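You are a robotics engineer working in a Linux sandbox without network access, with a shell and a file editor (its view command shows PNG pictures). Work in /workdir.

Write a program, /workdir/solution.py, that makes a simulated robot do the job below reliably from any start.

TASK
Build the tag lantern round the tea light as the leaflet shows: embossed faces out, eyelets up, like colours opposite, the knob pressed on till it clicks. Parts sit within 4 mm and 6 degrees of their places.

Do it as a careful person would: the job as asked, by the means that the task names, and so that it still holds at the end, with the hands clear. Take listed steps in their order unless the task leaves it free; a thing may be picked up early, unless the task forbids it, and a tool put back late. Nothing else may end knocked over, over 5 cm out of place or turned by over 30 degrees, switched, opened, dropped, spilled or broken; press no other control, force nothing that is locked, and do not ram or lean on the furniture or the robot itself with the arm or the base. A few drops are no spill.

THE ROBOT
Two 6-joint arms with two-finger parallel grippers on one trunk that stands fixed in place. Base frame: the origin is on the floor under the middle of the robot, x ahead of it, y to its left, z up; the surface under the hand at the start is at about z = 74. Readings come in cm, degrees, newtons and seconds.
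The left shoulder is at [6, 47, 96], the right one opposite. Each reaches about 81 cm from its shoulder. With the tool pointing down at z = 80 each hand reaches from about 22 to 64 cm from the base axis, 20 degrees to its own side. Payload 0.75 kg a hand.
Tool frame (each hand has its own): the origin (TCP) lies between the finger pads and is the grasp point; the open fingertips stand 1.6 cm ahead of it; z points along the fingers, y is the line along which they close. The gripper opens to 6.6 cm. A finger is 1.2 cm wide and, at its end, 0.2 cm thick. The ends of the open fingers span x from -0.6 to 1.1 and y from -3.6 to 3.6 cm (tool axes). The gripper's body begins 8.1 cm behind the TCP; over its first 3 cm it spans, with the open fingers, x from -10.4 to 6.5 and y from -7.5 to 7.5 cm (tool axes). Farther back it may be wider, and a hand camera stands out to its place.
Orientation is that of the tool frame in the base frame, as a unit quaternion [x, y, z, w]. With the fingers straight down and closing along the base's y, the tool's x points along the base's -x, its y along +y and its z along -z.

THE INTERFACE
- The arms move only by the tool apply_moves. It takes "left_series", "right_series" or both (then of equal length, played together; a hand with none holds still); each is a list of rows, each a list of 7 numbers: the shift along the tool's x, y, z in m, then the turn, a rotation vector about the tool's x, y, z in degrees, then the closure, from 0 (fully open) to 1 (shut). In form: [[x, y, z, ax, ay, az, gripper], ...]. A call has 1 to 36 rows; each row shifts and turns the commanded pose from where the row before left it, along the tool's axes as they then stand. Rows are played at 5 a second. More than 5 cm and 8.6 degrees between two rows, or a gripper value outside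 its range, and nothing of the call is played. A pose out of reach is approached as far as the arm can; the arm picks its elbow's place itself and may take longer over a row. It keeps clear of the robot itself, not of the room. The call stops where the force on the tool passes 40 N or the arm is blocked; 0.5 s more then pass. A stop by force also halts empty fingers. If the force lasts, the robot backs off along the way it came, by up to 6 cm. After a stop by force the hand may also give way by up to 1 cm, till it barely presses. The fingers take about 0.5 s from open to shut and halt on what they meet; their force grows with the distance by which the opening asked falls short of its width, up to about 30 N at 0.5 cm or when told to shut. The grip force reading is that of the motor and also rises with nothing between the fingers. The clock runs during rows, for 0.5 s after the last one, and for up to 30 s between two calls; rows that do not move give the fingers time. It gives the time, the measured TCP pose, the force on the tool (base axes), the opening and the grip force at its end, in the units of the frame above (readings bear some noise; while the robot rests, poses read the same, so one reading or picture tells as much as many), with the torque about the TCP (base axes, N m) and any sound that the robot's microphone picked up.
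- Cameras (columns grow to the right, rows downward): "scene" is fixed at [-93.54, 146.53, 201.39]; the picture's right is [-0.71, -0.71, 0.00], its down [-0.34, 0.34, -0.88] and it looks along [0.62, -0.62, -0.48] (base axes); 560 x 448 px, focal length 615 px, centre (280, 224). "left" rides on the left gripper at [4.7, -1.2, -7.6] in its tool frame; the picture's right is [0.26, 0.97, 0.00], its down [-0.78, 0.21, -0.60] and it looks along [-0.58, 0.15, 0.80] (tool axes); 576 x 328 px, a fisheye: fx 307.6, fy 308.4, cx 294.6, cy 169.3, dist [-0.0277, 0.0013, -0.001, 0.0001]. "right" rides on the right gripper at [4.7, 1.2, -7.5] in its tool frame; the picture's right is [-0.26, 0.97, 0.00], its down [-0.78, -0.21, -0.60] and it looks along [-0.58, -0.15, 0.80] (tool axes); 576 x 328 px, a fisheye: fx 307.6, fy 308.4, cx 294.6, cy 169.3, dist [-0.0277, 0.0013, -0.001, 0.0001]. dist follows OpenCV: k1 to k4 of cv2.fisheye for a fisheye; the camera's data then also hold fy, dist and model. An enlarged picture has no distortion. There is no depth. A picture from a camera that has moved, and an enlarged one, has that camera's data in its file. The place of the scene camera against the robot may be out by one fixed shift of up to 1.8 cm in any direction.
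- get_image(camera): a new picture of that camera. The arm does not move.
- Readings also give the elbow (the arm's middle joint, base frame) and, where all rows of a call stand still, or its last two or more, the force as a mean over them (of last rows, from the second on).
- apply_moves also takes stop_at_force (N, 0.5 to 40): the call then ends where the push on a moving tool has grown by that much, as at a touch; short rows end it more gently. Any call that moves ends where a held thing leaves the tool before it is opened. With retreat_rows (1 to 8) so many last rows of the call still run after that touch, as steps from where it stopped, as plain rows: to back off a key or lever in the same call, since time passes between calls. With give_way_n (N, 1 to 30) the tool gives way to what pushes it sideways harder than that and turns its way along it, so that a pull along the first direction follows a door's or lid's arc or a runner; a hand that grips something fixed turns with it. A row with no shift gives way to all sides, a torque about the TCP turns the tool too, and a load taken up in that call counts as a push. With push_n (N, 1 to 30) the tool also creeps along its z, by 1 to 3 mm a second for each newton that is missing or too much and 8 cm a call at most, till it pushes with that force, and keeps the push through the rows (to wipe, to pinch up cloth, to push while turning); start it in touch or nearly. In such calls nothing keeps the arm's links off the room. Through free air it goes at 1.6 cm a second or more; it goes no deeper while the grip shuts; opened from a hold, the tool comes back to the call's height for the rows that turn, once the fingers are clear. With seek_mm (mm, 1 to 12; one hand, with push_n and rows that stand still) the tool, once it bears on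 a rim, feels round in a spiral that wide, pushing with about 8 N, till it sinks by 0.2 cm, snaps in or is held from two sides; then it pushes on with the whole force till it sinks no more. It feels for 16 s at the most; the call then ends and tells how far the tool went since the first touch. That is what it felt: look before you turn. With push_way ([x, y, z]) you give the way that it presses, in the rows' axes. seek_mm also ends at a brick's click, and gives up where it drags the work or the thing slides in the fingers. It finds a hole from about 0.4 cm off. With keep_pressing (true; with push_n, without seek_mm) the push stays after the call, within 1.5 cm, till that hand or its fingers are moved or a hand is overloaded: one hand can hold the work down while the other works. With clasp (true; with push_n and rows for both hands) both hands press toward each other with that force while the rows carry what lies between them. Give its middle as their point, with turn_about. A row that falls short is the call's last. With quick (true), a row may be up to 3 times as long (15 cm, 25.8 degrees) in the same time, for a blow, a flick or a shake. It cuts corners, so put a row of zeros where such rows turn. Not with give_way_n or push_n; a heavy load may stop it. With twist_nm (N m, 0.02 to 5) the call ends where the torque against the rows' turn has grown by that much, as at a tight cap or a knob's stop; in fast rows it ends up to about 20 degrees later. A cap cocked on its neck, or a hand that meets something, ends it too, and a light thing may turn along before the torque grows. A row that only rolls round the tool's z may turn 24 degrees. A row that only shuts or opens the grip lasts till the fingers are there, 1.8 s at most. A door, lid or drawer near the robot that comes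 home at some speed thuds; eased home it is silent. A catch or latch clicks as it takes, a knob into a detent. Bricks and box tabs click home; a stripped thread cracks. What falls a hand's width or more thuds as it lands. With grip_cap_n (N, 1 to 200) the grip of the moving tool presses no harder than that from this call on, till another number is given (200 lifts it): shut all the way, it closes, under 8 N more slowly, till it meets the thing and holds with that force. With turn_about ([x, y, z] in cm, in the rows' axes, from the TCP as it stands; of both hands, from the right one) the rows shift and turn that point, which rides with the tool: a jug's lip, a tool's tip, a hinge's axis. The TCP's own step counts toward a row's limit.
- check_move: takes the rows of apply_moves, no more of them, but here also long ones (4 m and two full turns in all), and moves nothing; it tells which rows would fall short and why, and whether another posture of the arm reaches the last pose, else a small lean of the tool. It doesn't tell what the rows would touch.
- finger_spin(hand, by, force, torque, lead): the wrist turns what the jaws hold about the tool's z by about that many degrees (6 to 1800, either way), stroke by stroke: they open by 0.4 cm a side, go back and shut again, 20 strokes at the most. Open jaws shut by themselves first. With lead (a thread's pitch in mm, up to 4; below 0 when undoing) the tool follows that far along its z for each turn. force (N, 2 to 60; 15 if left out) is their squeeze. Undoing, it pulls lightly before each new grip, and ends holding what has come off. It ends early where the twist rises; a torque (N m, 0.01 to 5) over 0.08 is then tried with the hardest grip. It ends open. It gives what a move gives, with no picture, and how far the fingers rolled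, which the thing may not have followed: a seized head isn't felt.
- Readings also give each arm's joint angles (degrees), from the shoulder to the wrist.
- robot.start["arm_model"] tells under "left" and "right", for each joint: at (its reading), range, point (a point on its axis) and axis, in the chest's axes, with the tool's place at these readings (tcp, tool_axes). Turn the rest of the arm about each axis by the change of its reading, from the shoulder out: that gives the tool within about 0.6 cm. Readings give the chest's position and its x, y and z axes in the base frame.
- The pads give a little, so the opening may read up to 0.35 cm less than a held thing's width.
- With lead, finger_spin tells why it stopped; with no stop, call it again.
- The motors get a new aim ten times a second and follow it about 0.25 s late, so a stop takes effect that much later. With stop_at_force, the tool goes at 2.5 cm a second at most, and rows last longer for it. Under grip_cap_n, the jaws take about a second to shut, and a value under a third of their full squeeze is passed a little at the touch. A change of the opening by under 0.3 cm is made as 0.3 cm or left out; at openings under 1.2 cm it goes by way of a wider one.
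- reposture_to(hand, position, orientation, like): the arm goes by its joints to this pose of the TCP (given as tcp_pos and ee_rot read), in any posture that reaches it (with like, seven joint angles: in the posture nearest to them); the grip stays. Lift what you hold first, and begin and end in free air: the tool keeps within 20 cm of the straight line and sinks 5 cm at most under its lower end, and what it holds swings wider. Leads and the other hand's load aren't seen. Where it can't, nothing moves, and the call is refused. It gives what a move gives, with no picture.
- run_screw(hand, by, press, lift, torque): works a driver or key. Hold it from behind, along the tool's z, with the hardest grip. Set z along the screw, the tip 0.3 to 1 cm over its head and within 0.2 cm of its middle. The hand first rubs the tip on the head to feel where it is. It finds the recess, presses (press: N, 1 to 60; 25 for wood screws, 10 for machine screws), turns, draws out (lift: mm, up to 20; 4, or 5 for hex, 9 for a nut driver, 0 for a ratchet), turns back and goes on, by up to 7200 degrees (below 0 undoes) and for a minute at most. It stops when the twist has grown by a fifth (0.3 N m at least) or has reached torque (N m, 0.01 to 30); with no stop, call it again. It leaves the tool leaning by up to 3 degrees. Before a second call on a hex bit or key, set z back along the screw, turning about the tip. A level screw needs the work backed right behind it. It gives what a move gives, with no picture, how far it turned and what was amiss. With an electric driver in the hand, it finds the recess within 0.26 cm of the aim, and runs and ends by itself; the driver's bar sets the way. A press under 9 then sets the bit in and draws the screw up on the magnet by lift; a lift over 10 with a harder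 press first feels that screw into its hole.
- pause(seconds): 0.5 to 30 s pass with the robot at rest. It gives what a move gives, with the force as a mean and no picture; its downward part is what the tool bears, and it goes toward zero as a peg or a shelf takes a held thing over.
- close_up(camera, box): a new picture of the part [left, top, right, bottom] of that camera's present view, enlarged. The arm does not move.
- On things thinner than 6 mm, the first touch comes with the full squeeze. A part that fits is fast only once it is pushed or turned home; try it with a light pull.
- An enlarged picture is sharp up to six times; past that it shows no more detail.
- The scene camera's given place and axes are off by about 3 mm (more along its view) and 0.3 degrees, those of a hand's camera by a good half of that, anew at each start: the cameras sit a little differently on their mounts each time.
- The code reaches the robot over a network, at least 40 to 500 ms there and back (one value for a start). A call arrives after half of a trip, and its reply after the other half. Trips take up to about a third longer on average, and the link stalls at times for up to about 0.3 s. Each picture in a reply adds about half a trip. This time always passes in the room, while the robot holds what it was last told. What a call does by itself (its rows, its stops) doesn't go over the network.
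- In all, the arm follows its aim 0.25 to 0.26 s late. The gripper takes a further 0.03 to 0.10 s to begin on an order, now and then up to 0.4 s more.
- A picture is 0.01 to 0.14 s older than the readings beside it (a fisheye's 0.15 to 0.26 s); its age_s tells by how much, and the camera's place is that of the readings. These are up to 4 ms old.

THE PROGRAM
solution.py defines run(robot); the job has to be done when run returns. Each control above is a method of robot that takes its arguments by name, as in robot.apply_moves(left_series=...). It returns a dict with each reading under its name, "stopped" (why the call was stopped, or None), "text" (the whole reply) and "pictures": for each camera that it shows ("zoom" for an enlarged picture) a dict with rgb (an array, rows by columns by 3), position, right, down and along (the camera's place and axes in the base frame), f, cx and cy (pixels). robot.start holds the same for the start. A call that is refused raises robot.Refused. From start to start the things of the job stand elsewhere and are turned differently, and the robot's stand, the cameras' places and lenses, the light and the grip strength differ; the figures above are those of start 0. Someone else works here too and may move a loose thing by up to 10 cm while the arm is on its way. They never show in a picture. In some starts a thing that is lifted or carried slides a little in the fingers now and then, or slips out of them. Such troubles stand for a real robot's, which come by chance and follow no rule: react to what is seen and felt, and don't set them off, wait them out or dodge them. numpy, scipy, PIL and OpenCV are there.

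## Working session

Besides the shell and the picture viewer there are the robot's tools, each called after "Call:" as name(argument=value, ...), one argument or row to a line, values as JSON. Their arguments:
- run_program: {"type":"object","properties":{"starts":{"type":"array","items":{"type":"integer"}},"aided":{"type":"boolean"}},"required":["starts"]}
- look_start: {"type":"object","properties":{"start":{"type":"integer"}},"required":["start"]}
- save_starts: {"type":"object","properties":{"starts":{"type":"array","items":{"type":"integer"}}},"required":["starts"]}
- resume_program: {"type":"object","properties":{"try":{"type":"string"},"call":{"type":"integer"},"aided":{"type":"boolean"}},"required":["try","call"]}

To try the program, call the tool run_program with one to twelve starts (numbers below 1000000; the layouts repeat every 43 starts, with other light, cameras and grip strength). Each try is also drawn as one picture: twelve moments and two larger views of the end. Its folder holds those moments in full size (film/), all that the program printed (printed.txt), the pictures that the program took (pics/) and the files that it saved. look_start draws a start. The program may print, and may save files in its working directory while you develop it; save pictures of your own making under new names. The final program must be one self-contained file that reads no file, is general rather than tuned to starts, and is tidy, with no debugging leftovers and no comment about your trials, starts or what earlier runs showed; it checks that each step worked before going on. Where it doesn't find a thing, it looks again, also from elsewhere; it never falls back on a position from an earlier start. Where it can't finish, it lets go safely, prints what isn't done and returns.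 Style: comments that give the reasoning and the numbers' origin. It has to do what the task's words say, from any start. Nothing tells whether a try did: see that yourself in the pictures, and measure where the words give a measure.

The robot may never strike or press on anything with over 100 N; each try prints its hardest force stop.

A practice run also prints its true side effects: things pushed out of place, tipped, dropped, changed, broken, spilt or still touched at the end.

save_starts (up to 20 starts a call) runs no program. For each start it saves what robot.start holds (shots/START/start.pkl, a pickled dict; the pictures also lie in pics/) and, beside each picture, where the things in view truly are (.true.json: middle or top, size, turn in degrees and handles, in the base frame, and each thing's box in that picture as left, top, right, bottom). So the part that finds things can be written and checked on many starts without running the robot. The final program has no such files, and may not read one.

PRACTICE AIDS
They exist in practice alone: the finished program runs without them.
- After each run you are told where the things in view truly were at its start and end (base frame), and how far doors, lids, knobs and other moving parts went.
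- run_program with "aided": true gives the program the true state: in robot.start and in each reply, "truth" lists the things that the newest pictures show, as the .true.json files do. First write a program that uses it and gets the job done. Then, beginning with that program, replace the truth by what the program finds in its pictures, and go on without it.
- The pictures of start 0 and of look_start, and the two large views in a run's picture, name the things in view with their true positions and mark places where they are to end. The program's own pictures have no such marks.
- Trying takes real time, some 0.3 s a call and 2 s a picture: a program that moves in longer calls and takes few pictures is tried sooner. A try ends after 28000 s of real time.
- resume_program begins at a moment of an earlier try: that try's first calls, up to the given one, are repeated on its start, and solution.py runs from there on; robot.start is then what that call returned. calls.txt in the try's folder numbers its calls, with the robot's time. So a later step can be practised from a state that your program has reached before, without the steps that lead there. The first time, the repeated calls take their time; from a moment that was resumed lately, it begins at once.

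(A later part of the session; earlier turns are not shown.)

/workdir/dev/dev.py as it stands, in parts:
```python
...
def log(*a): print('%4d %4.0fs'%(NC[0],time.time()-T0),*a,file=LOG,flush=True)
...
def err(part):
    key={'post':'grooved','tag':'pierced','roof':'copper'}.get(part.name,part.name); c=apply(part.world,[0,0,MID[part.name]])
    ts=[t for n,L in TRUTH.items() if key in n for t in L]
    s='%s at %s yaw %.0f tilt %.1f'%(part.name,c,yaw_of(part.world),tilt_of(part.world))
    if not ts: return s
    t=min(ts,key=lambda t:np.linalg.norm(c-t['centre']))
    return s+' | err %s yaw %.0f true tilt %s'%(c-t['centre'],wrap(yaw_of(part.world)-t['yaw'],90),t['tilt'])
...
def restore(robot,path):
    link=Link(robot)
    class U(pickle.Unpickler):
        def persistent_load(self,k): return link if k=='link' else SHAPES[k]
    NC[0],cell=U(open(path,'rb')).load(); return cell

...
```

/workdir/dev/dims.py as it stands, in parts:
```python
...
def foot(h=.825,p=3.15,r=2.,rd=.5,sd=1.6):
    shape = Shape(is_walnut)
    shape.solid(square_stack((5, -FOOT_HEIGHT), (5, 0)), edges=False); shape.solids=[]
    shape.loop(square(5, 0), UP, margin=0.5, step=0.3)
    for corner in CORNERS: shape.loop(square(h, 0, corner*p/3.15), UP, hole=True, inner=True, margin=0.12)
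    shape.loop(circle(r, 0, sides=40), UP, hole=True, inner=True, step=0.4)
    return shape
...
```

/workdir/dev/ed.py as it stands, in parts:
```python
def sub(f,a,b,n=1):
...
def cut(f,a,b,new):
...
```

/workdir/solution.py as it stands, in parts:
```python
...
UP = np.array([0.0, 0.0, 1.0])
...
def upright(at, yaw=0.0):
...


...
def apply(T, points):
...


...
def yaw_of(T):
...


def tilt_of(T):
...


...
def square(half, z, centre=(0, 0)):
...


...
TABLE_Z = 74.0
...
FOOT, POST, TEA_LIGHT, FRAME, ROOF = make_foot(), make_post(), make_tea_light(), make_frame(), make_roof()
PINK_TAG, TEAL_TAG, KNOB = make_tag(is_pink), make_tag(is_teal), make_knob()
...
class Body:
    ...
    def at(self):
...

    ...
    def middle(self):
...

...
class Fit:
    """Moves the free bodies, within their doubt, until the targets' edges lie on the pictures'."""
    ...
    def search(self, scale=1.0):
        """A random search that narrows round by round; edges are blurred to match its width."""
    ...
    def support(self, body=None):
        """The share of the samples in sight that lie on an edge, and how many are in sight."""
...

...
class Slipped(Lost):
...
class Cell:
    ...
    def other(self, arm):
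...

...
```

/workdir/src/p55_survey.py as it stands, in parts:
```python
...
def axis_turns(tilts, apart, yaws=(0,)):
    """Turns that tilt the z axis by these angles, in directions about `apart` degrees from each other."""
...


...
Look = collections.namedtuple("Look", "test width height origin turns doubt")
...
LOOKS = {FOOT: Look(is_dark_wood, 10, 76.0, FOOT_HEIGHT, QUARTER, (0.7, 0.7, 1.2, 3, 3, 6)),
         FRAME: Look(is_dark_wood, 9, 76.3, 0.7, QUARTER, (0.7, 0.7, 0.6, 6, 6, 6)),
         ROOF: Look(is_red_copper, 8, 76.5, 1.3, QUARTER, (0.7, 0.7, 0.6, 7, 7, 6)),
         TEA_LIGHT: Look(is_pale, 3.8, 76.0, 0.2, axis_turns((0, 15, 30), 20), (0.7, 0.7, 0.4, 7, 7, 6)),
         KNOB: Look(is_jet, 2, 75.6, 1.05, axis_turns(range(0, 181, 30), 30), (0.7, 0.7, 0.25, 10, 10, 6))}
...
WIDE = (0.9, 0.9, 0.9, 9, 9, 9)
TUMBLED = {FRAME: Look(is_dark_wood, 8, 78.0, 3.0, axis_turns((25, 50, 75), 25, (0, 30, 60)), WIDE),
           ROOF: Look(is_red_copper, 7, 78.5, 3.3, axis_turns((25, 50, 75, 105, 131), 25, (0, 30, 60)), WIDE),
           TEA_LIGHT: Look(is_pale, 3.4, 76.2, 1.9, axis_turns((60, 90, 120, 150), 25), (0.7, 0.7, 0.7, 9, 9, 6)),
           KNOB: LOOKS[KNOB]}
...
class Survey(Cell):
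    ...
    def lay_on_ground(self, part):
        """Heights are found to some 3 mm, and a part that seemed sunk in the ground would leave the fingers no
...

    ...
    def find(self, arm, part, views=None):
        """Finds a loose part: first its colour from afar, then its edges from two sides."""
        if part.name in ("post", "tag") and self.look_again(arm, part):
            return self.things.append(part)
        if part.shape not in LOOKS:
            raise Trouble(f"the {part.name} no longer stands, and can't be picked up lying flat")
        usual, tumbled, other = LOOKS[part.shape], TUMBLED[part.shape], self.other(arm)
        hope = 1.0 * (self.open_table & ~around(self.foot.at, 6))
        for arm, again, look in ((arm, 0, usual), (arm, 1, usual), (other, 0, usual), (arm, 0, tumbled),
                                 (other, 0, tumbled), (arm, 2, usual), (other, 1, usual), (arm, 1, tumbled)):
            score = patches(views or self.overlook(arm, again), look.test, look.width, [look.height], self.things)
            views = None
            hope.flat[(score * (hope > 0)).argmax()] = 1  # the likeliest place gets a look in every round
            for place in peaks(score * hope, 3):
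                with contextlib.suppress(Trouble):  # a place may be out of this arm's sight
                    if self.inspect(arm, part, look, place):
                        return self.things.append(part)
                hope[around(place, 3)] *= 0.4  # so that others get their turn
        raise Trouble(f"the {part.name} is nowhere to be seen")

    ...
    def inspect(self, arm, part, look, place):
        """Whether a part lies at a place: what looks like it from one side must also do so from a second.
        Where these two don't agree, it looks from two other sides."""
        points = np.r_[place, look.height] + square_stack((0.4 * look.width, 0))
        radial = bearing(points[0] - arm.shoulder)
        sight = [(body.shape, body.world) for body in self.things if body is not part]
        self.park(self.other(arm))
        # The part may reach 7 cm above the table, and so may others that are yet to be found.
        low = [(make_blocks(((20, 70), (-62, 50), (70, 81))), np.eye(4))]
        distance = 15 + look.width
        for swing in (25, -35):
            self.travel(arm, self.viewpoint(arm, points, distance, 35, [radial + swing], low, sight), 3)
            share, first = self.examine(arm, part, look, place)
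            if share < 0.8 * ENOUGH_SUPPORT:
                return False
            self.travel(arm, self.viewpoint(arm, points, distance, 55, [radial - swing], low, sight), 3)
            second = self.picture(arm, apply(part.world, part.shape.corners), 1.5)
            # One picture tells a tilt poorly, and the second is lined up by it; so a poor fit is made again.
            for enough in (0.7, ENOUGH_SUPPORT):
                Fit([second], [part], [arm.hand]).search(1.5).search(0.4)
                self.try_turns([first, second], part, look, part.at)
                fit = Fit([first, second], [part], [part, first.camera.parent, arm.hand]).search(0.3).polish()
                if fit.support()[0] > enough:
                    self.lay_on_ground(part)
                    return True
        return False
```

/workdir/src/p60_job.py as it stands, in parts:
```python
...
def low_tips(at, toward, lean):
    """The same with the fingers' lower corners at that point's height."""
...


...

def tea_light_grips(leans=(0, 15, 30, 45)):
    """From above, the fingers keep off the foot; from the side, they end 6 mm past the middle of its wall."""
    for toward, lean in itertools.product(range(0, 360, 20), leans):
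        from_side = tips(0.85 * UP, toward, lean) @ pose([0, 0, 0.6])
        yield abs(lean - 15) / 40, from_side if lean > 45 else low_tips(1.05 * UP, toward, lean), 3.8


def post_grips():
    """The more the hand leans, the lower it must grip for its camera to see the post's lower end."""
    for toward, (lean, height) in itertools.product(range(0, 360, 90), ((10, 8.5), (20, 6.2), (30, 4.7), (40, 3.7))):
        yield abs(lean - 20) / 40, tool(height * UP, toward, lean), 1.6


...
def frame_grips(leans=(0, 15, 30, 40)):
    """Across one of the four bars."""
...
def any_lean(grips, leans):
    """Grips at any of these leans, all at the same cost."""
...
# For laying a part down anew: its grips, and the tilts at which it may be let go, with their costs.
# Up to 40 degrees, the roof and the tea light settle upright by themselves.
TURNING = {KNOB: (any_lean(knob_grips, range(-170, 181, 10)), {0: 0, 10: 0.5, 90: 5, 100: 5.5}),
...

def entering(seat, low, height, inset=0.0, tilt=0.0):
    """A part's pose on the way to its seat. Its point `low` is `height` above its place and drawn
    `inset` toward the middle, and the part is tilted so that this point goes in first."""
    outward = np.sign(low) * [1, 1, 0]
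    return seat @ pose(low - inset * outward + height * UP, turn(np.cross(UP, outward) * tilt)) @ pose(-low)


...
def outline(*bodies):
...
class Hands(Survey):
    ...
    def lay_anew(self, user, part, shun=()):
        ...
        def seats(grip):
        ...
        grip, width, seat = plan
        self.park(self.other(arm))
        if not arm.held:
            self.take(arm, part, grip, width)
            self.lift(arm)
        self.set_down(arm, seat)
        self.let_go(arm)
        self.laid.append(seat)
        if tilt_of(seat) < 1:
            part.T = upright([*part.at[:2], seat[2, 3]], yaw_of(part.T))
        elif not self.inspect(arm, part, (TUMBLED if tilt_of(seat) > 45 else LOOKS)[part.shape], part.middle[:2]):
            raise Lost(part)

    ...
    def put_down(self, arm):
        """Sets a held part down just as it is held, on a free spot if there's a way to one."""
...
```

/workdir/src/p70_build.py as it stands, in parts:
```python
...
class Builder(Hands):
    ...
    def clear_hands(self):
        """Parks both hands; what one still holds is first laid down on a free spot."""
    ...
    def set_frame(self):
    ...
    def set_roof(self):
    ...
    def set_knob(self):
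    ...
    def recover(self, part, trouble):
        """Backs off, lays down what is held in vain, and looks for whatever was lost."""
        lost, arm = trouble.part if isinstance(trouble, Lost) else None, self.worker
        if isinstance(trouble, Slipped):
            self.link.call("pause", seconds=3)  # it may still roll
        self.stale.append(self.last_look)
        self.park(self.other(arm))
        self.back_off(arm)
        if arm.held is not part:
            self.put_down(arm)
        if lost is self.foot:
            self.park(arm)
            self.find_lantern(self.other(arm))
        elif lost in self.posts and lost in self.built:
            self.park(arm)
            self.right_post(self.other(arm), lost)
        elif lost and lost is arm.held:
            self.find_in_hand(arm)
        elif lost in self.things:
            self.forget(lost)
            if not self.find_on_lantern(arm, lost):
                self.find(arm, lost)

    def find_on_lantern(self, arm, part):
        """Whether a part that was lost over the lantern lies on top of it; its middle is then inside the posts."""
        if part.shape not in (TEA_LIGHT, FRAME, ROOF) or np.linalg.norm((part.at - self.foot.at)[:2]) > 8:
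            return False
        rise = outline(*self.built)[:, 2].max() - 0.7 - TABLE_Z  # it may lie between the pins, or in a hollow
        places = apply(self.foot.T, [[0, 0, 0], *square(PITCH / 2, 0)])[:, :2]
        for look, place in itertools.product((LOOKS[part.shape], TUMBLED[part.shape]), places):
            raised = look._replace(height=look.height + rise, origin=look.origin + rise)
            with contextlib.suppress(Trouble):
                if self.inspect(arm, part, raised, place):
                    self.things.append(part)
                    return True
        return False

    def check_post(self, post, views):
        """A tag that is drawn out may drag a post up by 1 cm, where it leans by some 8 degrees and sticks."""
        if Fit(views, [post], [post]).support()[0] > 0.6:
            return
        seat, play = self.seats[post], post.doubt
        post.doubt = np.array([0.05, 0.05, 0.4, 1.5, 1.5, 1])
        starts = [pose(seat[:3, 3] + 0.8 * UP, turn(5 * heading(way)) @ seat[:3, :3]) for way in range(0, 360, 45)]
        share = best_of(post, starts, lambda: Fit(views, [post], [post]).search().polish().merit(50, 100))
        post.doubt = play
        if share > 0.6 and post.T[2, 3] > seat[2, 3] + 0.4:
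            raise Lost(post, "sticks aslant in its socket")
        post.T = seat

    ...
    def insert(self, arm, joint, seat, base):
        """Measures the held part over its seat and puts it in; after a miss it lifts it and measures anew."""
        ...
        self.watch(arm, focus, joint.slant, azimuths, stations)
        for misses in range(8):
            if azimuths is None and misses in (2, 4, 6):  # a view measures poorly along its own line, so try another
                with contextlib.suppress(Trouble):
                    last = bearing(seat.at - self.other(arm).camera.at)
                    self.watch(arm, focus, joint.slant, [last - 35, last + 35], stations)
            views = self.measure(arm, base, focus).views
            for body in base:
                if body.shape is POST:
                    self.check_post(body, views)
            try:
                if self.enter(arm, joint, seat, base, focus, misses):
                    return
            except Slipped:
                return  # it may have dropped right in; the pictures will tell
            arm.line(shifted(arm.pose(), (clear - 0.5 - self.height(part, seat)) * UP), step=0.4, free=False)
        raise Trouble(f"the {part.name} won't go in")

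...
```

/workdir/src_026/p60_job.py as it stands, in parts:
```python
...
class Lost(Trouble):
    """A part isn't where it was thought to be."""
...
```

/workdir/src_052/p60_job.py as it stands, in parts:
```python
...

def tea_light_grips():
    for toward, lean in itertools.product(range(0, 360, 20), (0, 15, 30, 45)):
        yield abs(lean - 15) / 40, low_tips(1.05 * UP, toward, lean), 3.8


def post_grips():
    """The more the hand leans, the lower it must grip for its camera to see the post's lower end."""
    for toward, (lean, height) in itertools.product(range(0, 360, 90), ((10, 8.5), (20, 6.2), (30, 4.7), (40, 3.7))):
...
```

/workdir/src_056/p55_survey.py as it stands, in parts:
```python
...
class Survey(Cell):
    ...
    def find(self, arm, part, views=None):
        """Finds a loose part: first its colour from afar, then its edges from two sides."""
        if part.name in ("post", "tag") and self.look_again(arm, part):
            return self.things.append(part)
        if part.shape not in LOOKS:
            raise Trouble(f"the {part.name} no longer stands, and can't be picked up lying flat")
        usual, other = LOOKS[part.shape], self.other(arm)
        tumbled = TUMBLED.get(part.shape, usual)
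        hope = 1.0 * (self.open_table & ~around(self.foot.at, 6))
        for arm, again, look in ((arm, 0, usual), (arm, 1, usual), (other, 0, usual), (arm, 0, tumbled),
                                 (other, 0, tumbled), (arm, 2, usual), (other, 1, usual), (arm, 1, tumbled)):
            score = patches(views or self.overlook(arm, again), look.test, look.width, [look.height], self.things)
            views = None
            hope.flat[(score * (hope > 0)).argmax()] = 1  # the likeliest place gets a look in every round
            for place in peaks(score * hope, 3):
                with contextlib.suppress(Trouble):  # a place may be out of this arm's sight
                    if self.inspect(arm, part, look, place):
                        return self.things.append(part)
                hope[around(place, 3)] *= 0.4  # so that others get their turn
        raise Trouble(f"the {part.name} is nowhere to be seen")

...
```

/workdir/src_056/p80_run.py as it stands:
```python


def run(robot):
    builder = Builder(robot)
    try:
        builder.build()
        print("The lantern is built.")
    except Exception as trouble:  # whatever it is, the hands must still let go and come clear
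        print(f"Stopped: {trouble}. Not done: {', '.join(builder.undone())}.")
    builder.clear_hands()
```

View /workdir/j.png

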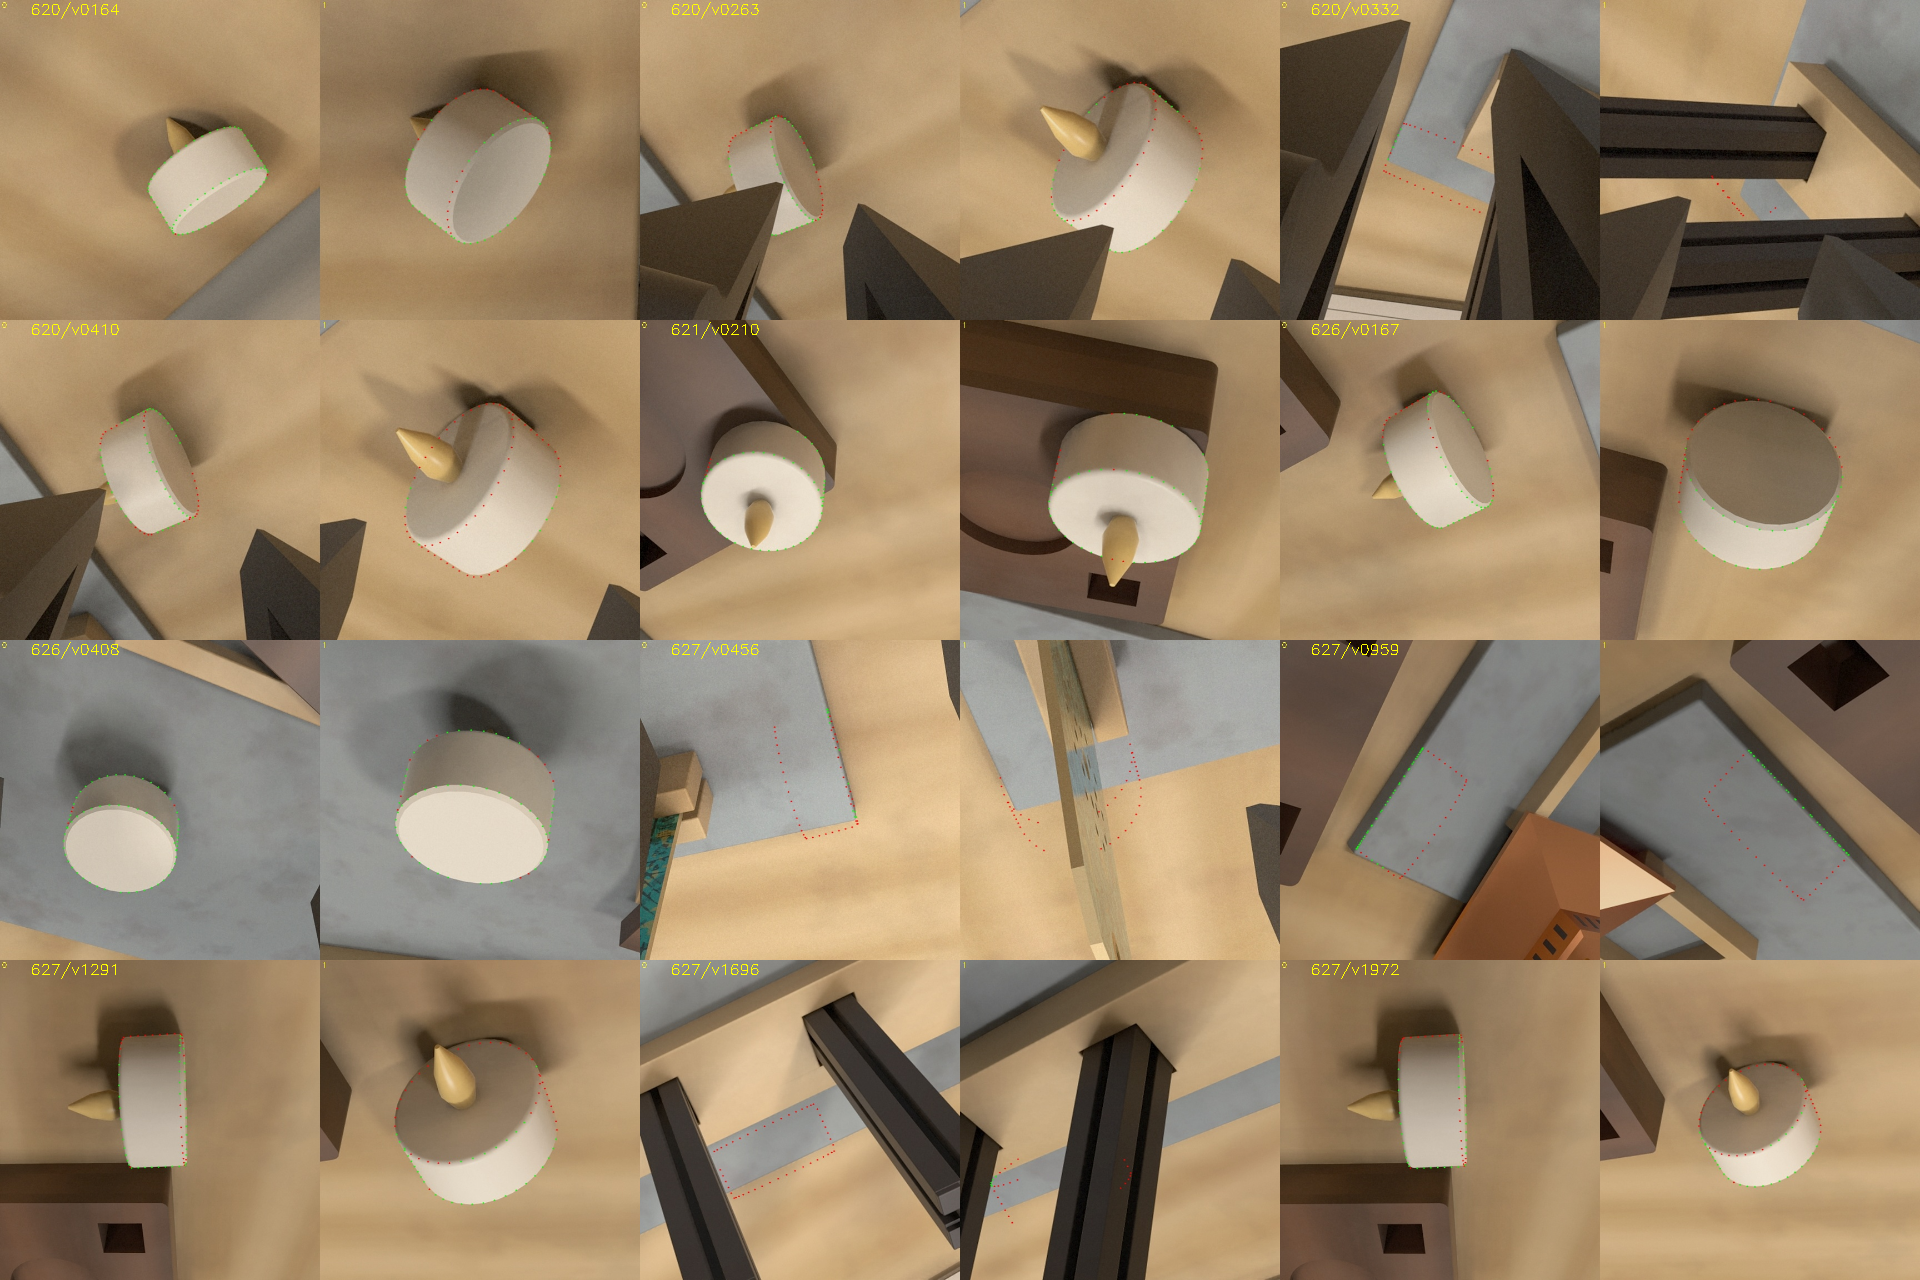

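```bash
cd /workdir/dev && python - <<'EOF'
import json,glob,re
t=[]
for f in glob.glob('/workdir/runs/0[345]*/log.txt'):
    if '/059_' in f or '/055_' in f: continue
    for l in open(f):
        m=re.search(r'inspect True.*tea light at.* tilt ([0-9.]+) \|.*true tilt (\d+)',l)
        if m: t.append((float(m[1]),int(m[2]),f.split('/')[3]))
print(len(t),sorted(t)[-8:])
EOF
cat > /tmp/e3.py <<'EOF'
from ed import *
sub('p55_survey.py','''(0, 30, 60)), WIDE),
           TEA_LIGHT: Look(is_pale, 3.4, 76.2, 1.9, axis_turns((60, 90, 120, 150), 25), (0.7, 0.7, 0.7, 9, 9, 6)),
           KNOB: LOOKS[KNOB]}''','''(0, 30, 60)), WIDE)}''')
sub('p55_survey.py','''        usual, tumbled, other = LOOKS[part.shape], TUMBLED[part.shape], self.other(arm)
''','''        usual, other = LOOKS[part.shape], self.other(arm)
        tumbled = TUMBLED.get(part.shape, usual)
''')
sub('p55_survey.py','''                    self.lay_on_ground(part)
                    return True
''','''                    self.lay_on_ground(part)
                    # A tea light that has fallen on its flame would pass for one that leans by 45 degrees.
                    return part.shape is not TEA_LIGHT or tilt_of(part.T) < 38
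''')
cut('p60_job.py','def tea_light_grips(','def post_grips','''def tea_light_grips():
    """The fingers keep off the foot."""
    for toward, lean in itertools.product(range(0, 360, 20), (0, 15, 30, 45)):
        yield abs(lean - 15) / 40, low_tips(1.05 * UP, toward, lean), 3.8


''')
cut('p60_job.py','# Up to 40 degrees, the roof and','def entering','''# Up to 40 degrees, the roof settles upright by itself.
TURNING = {KNOB: (any_lean(knob_grips, range(-170, 181, 10)), {0: 0, 10: 0.5, 90: 5, 100: 5.5}),
           ROOF: (fallen_roof_grips, {0: 0, 20: 4, 40: 6, 131: 9}),
           FRAME: (lambda: frame_grips(range(0, 51, 10)), {0: 0}),
           POST: (post_grips, {0: 0}), TEA_LIGHT: (tea_light_grips, {0: 0})}


''')
sub('p60_job.py','''        if tilt_of(seat) < 1:
            part.T = upright([*part.at[:2], seat[2, 3]], yaw_of(part.T))
        elif not self.inspect(arm, part, (TUMBLED if tilt_of(seat) > 45 else LOOKS)[part.shape], part.middle[:2]):
''','''        looks = TUMBLED if part.shape in TUMBLED and tilt_of(seat) > 45 else LOOKS
        if tilt_of(seat) < 1:
            part.T = upright([*part.at[:2], seat[2, 3]], yaw_of(part.T))
        elif not self.inspect(arm, part, looks[part.shape], part.middle[:2]):
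''')
cut('p70_build.py','    def find_on_lantern','    def check_post','''    def find_on_lantern(self, arm, part):
        """Whether a part that was lost over the lantern lies on top of it. A search reaches some 2 cm."""
        if part.shape not in (TEA_LIGHT, FRAME, ROOF) or np.linalg.norm((part.at - self.foot.at)[:2]) > 8:
            return False
        look = LOOKS[part.shape]
        rise = outline(*self.built)[:, 2].max() - 0.7 - TABLE_Z  # it may lie between the pins, or in a hollow
        look = look._replace(height=look.height + rise, origin=look.origin + rise)
        for place in apply(self.foot.T, [[0, 0, 0], *square(2.3, 0)]):
            with contextlib.suppress(Trouble):
                if self.inspect(arm, part, look, place[:2]):
                    self.things.append(part)
                    return True
        return False

    def check_frame(self, views):
        """A roof that falls on it may knock one side up onto its pins, which tilts it by 6 degrees."""
        frame = self.frame
        seated, play = frame.T, frame.doubt
        frame.doubt = np.array([0.3, 0.3, 0.3, 3, 3, 2])
        share = Fit(views, [frame], [frame]).run().support()[0]
        if share > 0.7 and tilt_of(frame.T) > 3.5:
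            raise Lost(frame, "has come off its pins")
        frame.T, frame.doubt = seated, play

''')
sub('p70_build.py','''                if body.shape is POST:
                    self.check_post(body, views)
''','''                if body.shape is POST:
                    self.check_post(body, views)
                elif body is self.frame:
                    self.check_frame(views)
''')
sub('p70_build.py','''        elif lost and lost is arm.held:
''','''        elif lost is self.frame and lost in self.built:
            self.put_down(arm)
            self.built.remove(lost)
            del self.seats[lost]
            self.set_frame()
        elif lost and lost is arm.held:
''')
EOF
PYTHONPATH=. python /tmp/e3.py; cat >> dev.py <<'EOF'
_cf=Builder.check_frame
def check_frame(self,views):
    try: _cf(self,views)
    finally:
        f=self.frame; T,d=f.T,f.doubt; f.doubt=np.array([.3,.3,.3,3,3,2]); s=Fit(views,[f],[f]).run().support()
        log('  check frame',np.array(s),'tilt %.1f'%tilt_of(f.T),err(f)); f.T,f.doubt=T,d
Builder.check_frame=check_frame
EOF
cat > r624.py <<'EOF'
import sys; sys.path.insert(0,'/workdir/dev')
from dev import *
def run(robot):
    try:
        c=restore(robot,'/workdir/runs/059_start624/cp_rec890.pkl')
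        c.recover(c.roof,Slipped(c.roof)); c.set_roof(); c.set_knob(); c.clear_hands(); log('ALL DONE')
    except Exception: log(traceback.format_exc())
EOF
python -c "import r624" && rm -f log.txt moves.txt; cp r624.py ../solution.py; grep -n pause ../runs/059_start624/calls.txt; grep "^89[01] " ../runs/059_start624/moves.txt | cut -c1-120;  grep -c "get_image\|close_up" ../runs/059_start624/calls.txt
```

```text
155 [(24.8, 26, '052_start487'), (25.1, 26, '032_start14'), (25.2, 26, '033_start14'), (25.3, 28, '047_start400'), (25.4, 26, '042_start272'), (26.0, 28, '047_start357'), (26.3, 28, '032_start13'), (27.1, 28, '051_start443')]
93:93 200.0 s pause
698:698 1167.8 s pause
766:766 1269.1 s pause
873:873 1514.5 s pause
891:891 1549.9 s pause
890 apply_moves right 5 {} t 1546.3 [33.72, -8.38, 96.13] q [55.5, 28.7, 0.0, 67.9, -2.7, 88.8, -29.3] F [-0.5, -0.1, 0.
891 pause right 0 {'seconds': 3} t 1549.9 [33.72, -8.38, 96.12] q [55.4, 28.7, 0.0, 67.9, -2.7, 88.8, -29.3] F [-0.5, 0.
383
```

Call:
resume_program(
  try="059_start624",
  call=890,
  aided=true,
)

```text
start 624: the program ran to its end; ended at 1546 s after 0 calls; force stops 0; side effects: none; picture: runs/060_start624/film.png
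truly, at the start (base frame, cm): lantern foot middle [52.9, -1.3, 75.1], turned -114.0 degrees; battery tea light middle [45.3, 13.5, 76.6], turned -29.0 degrees; grooved post middle [53.7, 32.9, 81.5], turned -87.0 degrees; grooved post middle [54.0, 26.9, 81.5], turned -87.0 degrees; grooved post middle [54.4, 20.9, 81.5], turned -87.0 degrees; grooved post middle [54.7, 14.9, 81.5], turned -87.0 degrees; pink pierced tag middle [48.3, -20.3, 80.2], turned -84.0 degrees; teal pierced tag middle [49.5, -31.3, 80.2], turned -84.0 degrees; pink pierced tag middle [55.5, -30.6, 80.2], turned -84.0 degrees; teal pierced tag middle [54.3, -19.7, 80.2], turned -84.0 degrees; lantern top frame middle [45.7, 28.9, 76.0], turned -176.0 degrees; copper roof middle [32.9, -33.9, 77.4], turned 179.0 degrees; roof knob middle [51.4, -37.8, 75.9], turned -142.0 degrees; lantern tag board middle [44.9, -26.2, 75.5], turned -84.0 degrees; lantern post board middle [45.7, 23.4, 75.1], turned -87.0 degrees; lantern leaflet middle [75.4, 7.4, 87.3], turned -103.0 degrees
truly, at the end (base frame, cm): lantern foot middle [34.5, -7.3, 75.1], turned -80.0 degrees; battery tea light middle [34.6, -7.4, 77.5], turned -167.0 degrees; grooved post middle [30.8, -4.5, 81.3], turned -170.0 degrees; grooved post middle [37.1, -3.5, 81.3], turned -170.0 degrees; grooved post middle [32.0, -11.0, 81.3], turned -171.0 degrees; grooved post middle [38.2, -9.9, 81.3], turned -170.0 degrees; pink pierced tag middle [35.0, -10.4, 81.6], turned 9.0 degrees; teal pierced tag middle [37.6, -6.7, 81.6], turned 100.0 degrees; pink pierced tag middle [33.9, -4.0, 81.6], turned -171.0 degrees; lantern top frame middle [34.4, -6.8, 88.1], turned 99.0 degrees; copper roof middle [33.8, -8.6, 91.4], turned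 -97.0 degrees; roof knob middle [51.2, -37.9, 75.9], turned -142.0 degrees; lantern tag board middle [44.8, -26.3, 75.5], turned -84.0 degrees; lantern post board middle [45.2, 23.4, 75.1], turned -87.0 degrees
```

```bash
cd /workdir && cp solution_056.py solution.py; grep -v "examine\|touchy\|settled\|side 0" runs/060_start624/log.txt | cut -c1-220 | head -50
```

```text
 890  512s !! RECOVER roof Slipped('the roof has slipped out of the fingers') []
 890  512s == checkpoint rec890
 890  512s Traceback (most recent call last):
  File "solution.py", line 6, in run
    c.recover(c.roof,Slipped(c.roof)); c.set_roof(); c.set_knob(); c.clear_hands(); log('ALL DONE')
    ~~~~~~~~~^^^^^^^^^^^^^^^^^^^^^^^^
  File "/workdir/dev/dev.py", line 55, in w
    g(self,*a,**k); return f(self,*a,**k)
    ~^^^^^^^^^^^^^
  File "/workdir/dev/dev.py", line 68, in _
    if isinstance(trouble,Lost): log('   support',np.array(LAST[0].support())); show('lost')
                                                           ^^^^^^^^^^^^^^^
AttributeError: 'NoneType' object has no attribute 'support'
```

```bash
cd /workdir && sed -i 's/if isinstance(trouble,Lost): log(/if isinstance(trouble,Lost) and LAST[0]: log(/' dev/dev.py && cp dev/r624.py solution.py
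```

```text
(no output)
```

Call:
resume_program(
  try="059_start624",
  call=890,
  aided=true,
)

```text
start 624: the program ran to its end; ended at 1989 s after 272 calls; force stops 0; side effects: none; picture: runs/061_start624/film.png
truly, at the start (base frame, cm): lantern foot middle [52.9, -1.3, 75.1], turned -114.0 degrees; battery tea light middle [45.3, 13.5, 76.6], turned -29.0 degrees; grooved post middle [53.7, 32.9, 81.5], turned -87.0 degrees; grooved post middle [54.0, 26.9, 81.5], turned -87.0 degrees; grooved post middle [54.4, 20.9, 81.5], turned -87.0 degrees; grooved post middle [54.7, 14.9, 81.5], turned -87.0 degrees; pink pierced tag middle [48.3, -20.3, 80.2], turned -84.0 degrees; teal pierced tag middle [49.5, -31.3, 80.2], turned -84.0 degrees; pink pierced tag middle [55.5, -30.6, 80.2], turned -84.0 degrees; teal pierced tag middle [54.3, -19.7, 80.2], turned -84.0 degrees; lantern top frame middle [45.7, 28.9, 76.0], turned -176.0 degrees; copper roof middle [32.9, -33.9, 77.4], turned 179.0 degrees; roof knob middle [51.4, -37.8, 75.9], turned -142.0 degrees; lantern tag board middle [44.9, -26.2, 75.5], turned -84.0 degrees; lantern post board middle [45.7, 23.4, 75.1], turned -87.0 degrees; lantern leaflet middle [75.4, 7.4, 87.3], turned -103.0 degrees
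truly, at the end (base frame, cm): lantern foot middle [34.5, -7.3, 75.1], turned -80.0 degrees; grooved post middle [30.9, -4.7, 81.3], turned -170.0 degrees; grooved post middle [37.1, -3.7, 81.3], turned -170.0 degrees; grooved post middle [32.0, -10.9, 81.3], turned -170.0 degrees; grooved post middle [38.2, -9.9, 81.3], turned -170.0 degrees; pink pierced tag middle [35.1, -10.4, 81.6], turned 10.0 degrees; teal pierced tag middle [37.6, -6.7, 81.6], turned 100.0 degrees; pink pierced tag middle [34.0, -4.2, 81.6], turned -171.0 degrees; teal pierced tag middle [31.4, -7.8, 81.6], turned -80.0 degrees; lantern top frame middle [34.6, -7.3, 87.7], turned 100.0 degrees; copper roof middle [34.6, -7.3, 90.0], turned -170.0 degrees; roof knob middle [34.6, -7.3, 92.9], turned -32.0 degrees; lantern tag board middle [44.8, -26.3, 75.5], turned -84.0 degrees; lantern post board middle [45.2, 23.4, 75.1], turned -87.0 degrees
roof: the foot isn't where it should be; trying again
roof: the frame has come off its pins; trying again
```

```bash
cd /workdir && cp solution_056.py solution.py; grep -v "examine\|touchy\|settled\|side 0" runs/061_start624/log.txt | cut -c1-220 | head -50
```

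```text
 890    1s !! RECOVER roof Slipped('the roof has slipped out of the fingers') []
 890    1s == checkpoint rec890
 900   11s inspect True [  0.83 520.  ] roof at [33.96 -8.56 91.2 ] yaw 84 tilt 6.1 | err [ 0.16  0.04 -0.2 ] yaw 1 true tilt 6
 900   11s plan right roof pick lean 6 toward -78 x [-0.11 -0.99  0.1 ] seat lean 0 toward -160 x [-0.99 -0.17  0.  ] [34.6  -7.41 88.2 ] tilt 0 q [ 56.  29.  72.  -3.  84. -29.] [53. 29. 75.  1. 77. 42.]
 907   16s   at grip [  0.87 520.  ] roof at [33.97 -8.55 91.18] yaw 84 tilt 6.2 | err [ 0.17  0.05 -0.22] yaw 1 true tilt 6
 909   18s took [  0.66 520.  ] open 2.91 F [-0.7, -1.5, 3.2] roof at [33.95 -8.59 91.26] yaw 83 tilt 6.3 | err [ 0.25  0.01 -0.14] yaw 0 true tilt 6
 918   30s   check frame [  0.48 492.  ] tilt 3.7 frame at [34.52 -7.01 87.73] yaw 6 tilt 3.7 | err [ 0.12 -0.21 -0.37] yaw -3 true tilt 6
 929   46s !! RECOVER roof Lost("the foot isn't where it should be") ['keep_trying:235', '<lambda>:223', 'place:260', 'insert:400', 'measure:357', 'side_views:346']
 929   46s == checkpoint rec929
 929   46s    support [  0.43 754.  ]
 935   59s foot [  0.73 656.  ] foot at [34.65 -6.93 75.1 ] yaw 10 tilt 0.0 | err [0.15 0.37 0.  ] yaw -0 true tilt 0
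 935   60s plan right roof pick lean 1 toward 61 x [-0.94 -0.34 -0.02] seat lean 0 toward 151 x [-0.99 -0.17  0.  ] [34.65 -6.93 88.2 ] tilt 0 q [ 14. -19. 110.   2.  88.  -8.] [53. 29. 73.  1. 78. 42.]
 944   77s   check frame [  0.94 502.  ] tilt 4.5 frame at [34.24 -6.74 88.23] yaw 9 tilt 4.5 | err [-0.16  0.06  0.13] yaw -0 true tilt 6
 944   77s !! RECOVER roof Lost('the frame has come off its pins') ['keep_trying:235', '<lambda>:223', 'place:260', 'insert:405', 'check_frame:169', 'check_frame:332']
 944   77s == checkpoint rec944
 944   77s    support [  0.94 503.  ]
 950   91s set down roof at [ 49.11 -46.77  76.75] yaw 10 tilt 1.4 | err [0.41 0.13 0.05] yaw 1 true tilt 2 F [0.5, -0.2, 4.7]
 952   93s plan left frame pick lean 19 toward -79 x [-0.14  0.93 -0.33] seat lean 15 toward -80 x [-0.16  0.95 -0.26] [34.87 -6.97 87.2 ] tilt 0 q [ 63.  40.  62.   9.  60. -22.] [ 63.  45.  52.   7.  68. -20.]
 959  100s   at grip [  0.94 504.  ] frame at [34.46 -6.72 88.18] yaw 9 tilt 6.2 | err [0.06 0.08 0.08] yaw 0 true tilt 6
 963  102s took [  0.23 502.  ] open 2.18 F [3.4, -6.8, 0.6] frame at [34.52 -6.8  88.28] yaw 9 tilt 6.4 | err [0.12 0.   0.18] yaw 0 true tilt 6
 990  125s   lined up [[0.2, 0.3], [0.2, 0.4], [0.2, 0.4], [0.2, 0.3]] rel [ 0.04 -0.02  0.46] [-0.1 -0.2 -0. ]
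 991  126s   dipped rel [ 0.02 -0.04 -0.15] [ 0.2 -0.2  0.1] F [-0.5, -1.6, 1.6]
 992  128s   dipped rel [ 0.06 -0.13 -0.57] [ 0.2 -0.2  0.1] F [1.1, -1.3, 2.2]
 999  134s confirm True [-0.   -0.06  0.04] [ 0.2 -0.  -0. ] [   0.9 1040. ] frame at [34.86 -7.35 87.74] yaw 10 tilt 0.2 | err [0.26 0.05 0.04] yaw 0 true tilt 0
 999  134s == checkpoint 11
 999  134s plan right roof pick lean 1 toward 143 x [-0.99 -0.17  0.02] seat lean 0 toward -86 x [-0.98 -0.17  0.  ] [34.85 -7.29 88.2 ] tilt 0 q [ -1.  31.  99.   2.  52. -12.] [53. 29. 74.  1. 78. 42.]
1006  141s   at grip [  0.8 520. ] roof at [ 49.09 -46.73  76.65] yaw 10 tilt 0.3 | err [0.39 0.17 0.05] yaw 1 true tilt 0
1010  143s took [  0.32 520.  ] open 2.91 F [2.5, 0.2, -0.1] roof at [ 49.12 -46.68  76.66] yaw 9 tilt 0.6 | err [0.42 0.22 0.06] yaw 0 true tilt 0
1020  164s   check frame [  0.93 454.  ] tilt 0.2 frame at [34.86 -7.31 87.66] yaw 9 tilt 0.2 | err [ 0.26  0.09 -0.04] yaw -1 true tilt 0
1039  182s   check frame [  0.9 458. ] tilt 0.1 frame at [34.61 -7.32 87.7 ] yaw 9 tilt 0.1 | err [ 0.01 -0.02 -0.  ] yaw -1 true tilt 0
1051  201s   check frame [  0.78 365.  ] tilt 0.1 frame at [34.67 -7.3  87.7 ] yaw 9 tilt 0.1 | err [ 0.07 -0.    0.  ] yaw 0 true tilt 0
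1071  223s confirm True [-0.08 -0.    0.02] [-0.1 -0.1 -0.1] [   0.91 1040.  ] roof at [34.62 -7.42 89.81] yaw 9 tilt 0.2 | err [ 0.12 -0.12 -0.19] yaw 0 true tilt 0
1071  223s == checkpoint 12
1085  239s inspect True [  0.9 102. ] knob at [ 51.51 -37.69  75.97] yaw -2 tilt 0.4 | err [0.31 0.21 0.07] yaw -40 true tilt 0
1085  240s plan right knob pick lean 0 toward 150 x [-0.85  0.53  0.01] seat lean 0 toward -112 x [-0.35 -0.94  0.  ] [34.7  -7.4  92.91] tilt 0 q [11. 37. 90.  1. 53. 41.] [ 54.  28.  71.   1.  81. -17.]
1092  245s   at grip [ 0.9 64. ] knob at [ 51.54 -37.68  75.96] yaw -3 tilt 0.5 | err [0.34 0.22 0.06] yaw -41 true tilt 0
1098  247s took [ 0.05 64.  ] open 1.85 F [4.2, 0.5, 0.9] knob at [ 51.36 -37.61  75.89] yaw -3 tilt 1.0 | err [ 0.26  0.19 -0.11] yaw -42 true tilt 0
1131  284s   lined up [[-0.8, 0.1]] rel [-0.07 -0.    0.25] [-0.  -0.1 -0. ]
1132  286s   dipped rel [-0.14 -0.06 -0.48] [ 0.3  0.8 -0. ] F [-3.4, -6.7, -0.9]
1139  295s confirm True [ 0.01 -0.02  0.14] [-0.6  0.2  0.7] [  0.95 186.  ] knob at [34.6  -7.43 93.05] yaw 100 tilt 0.5 | err [-0.   -0.13  0.05] yaw 42 true tilt 0
1139  295s == checkpoint 13
1152  309s   bear 0.8 [-0.03 -0.03 -0.   -0.22  0.14  0.15] F [-2.3, -2.3, 3.3] [0.01, -0.08, -0.03]  []
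1153  310s   bear 1.1 [-0.03 -0.09  0.   -0.26 -0.02  0.16] F [-2.4, -1.4, 4.4] [0.02, 0.02, -0.05]  []
1154  311s   bear 1.4 [-0.02 -0.09 -0.01 -0.26 -0.02  0.16] F [-3.6, -4.4, 5.3] [0.06, -0.12, 0.03]  []
1155  313s   bear 1.7 [-0.02 -0.1  -0.03 -0.26 -0.02  0.16] F [-1.3, -2.9, 8.4] [0.06, -0.02, 0.01]  []
1156  314s   bear 2.0 [ 0.02 -0.07 -0.03 -0.2  -0.12  0.16] F [2.6, 1.4, 13.3] [-0.1, 0.09, 0.02]  []
1157  316s   bear 2.3 [ 0.03 -0.07 -0.04 -0.3  -0.18  0.16] F [1.7, 2.0, 15.1] [-0.1, -0.02, -0.03]  []
1158  318s   bear 2.6 [-0.   -0.1  -0.13 -0.41  0.02  0.16] F [-1.5, -0.1, 15.8] [-0.07, 0.03, 0.06]  ['heard: snap']
1159  319s   bear 0.0 [ 0.01  0.    0.03  0.02 -0.26  0.1 ] F [0.4, 0.5, 0.6] [0.11, 0.02, 0.03]  []
1162  323s ALL DONE
```

```bash
cd /workdir; ls; ls src; wc -l src/*; diff -rq src src_056; grep -n "3\.5" src/p70_build.py src/p60_job.py src/p80_run.py; cat dev/make.sh
```

```text
chk
dev
j.png
log.txt
mont.py
pics
runs
shots
solution.py
solution_053.py
solution_056.py
src
src_026
src_031
src_033
src_035
src_037
src_040
src_042
src_046
src_052
src_056
start0
p00_head.py
p10_geometry.py
p15_colours.py
p20_shapes.py
p30_vision.py
p40_arm.py
p50_cell.py
p55_survey.py
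p60_job.py
p70_build.py
p80_run.py
    10 src/p00_head.py
   122 src/p10_geometry.py
    77 src/p15_colours.py
   248 src/p20_shapes.py
   256 src/p30_vision.py
   325 src/p40_arm.py
   195 src/p50_cell.py
   318 src/p55_survey.py
   420 src/p60_job.py
   520 src/p70_build.py
    10 src/p80_run.py
  2501 total
Files src/p55_survey.py and src_056/p55_survey.py differ
Files src/p60_job.py and src_056/p60_job.py differ
Files src/p70_build.py and src_056/p70_build.py differ
src/p70_build.py:202:        self.travel(arm, tips(top + 3.5 * UP, toward, 0))
src/p70_build.py:331:        if share > 0.7 and tilt_of(frame.T) > 3.5:
src/p60_job.py:180:        for way, enough in (((far, far - 3.5), 0.35), ((0,), 0.2)):
#!/bin/bash
cat /workdir/src/p*.py > /workdir/solution.py; cd /workdir; python -m py_compile solution.py && wc -l solution.py; rm -rf __pycache__
```

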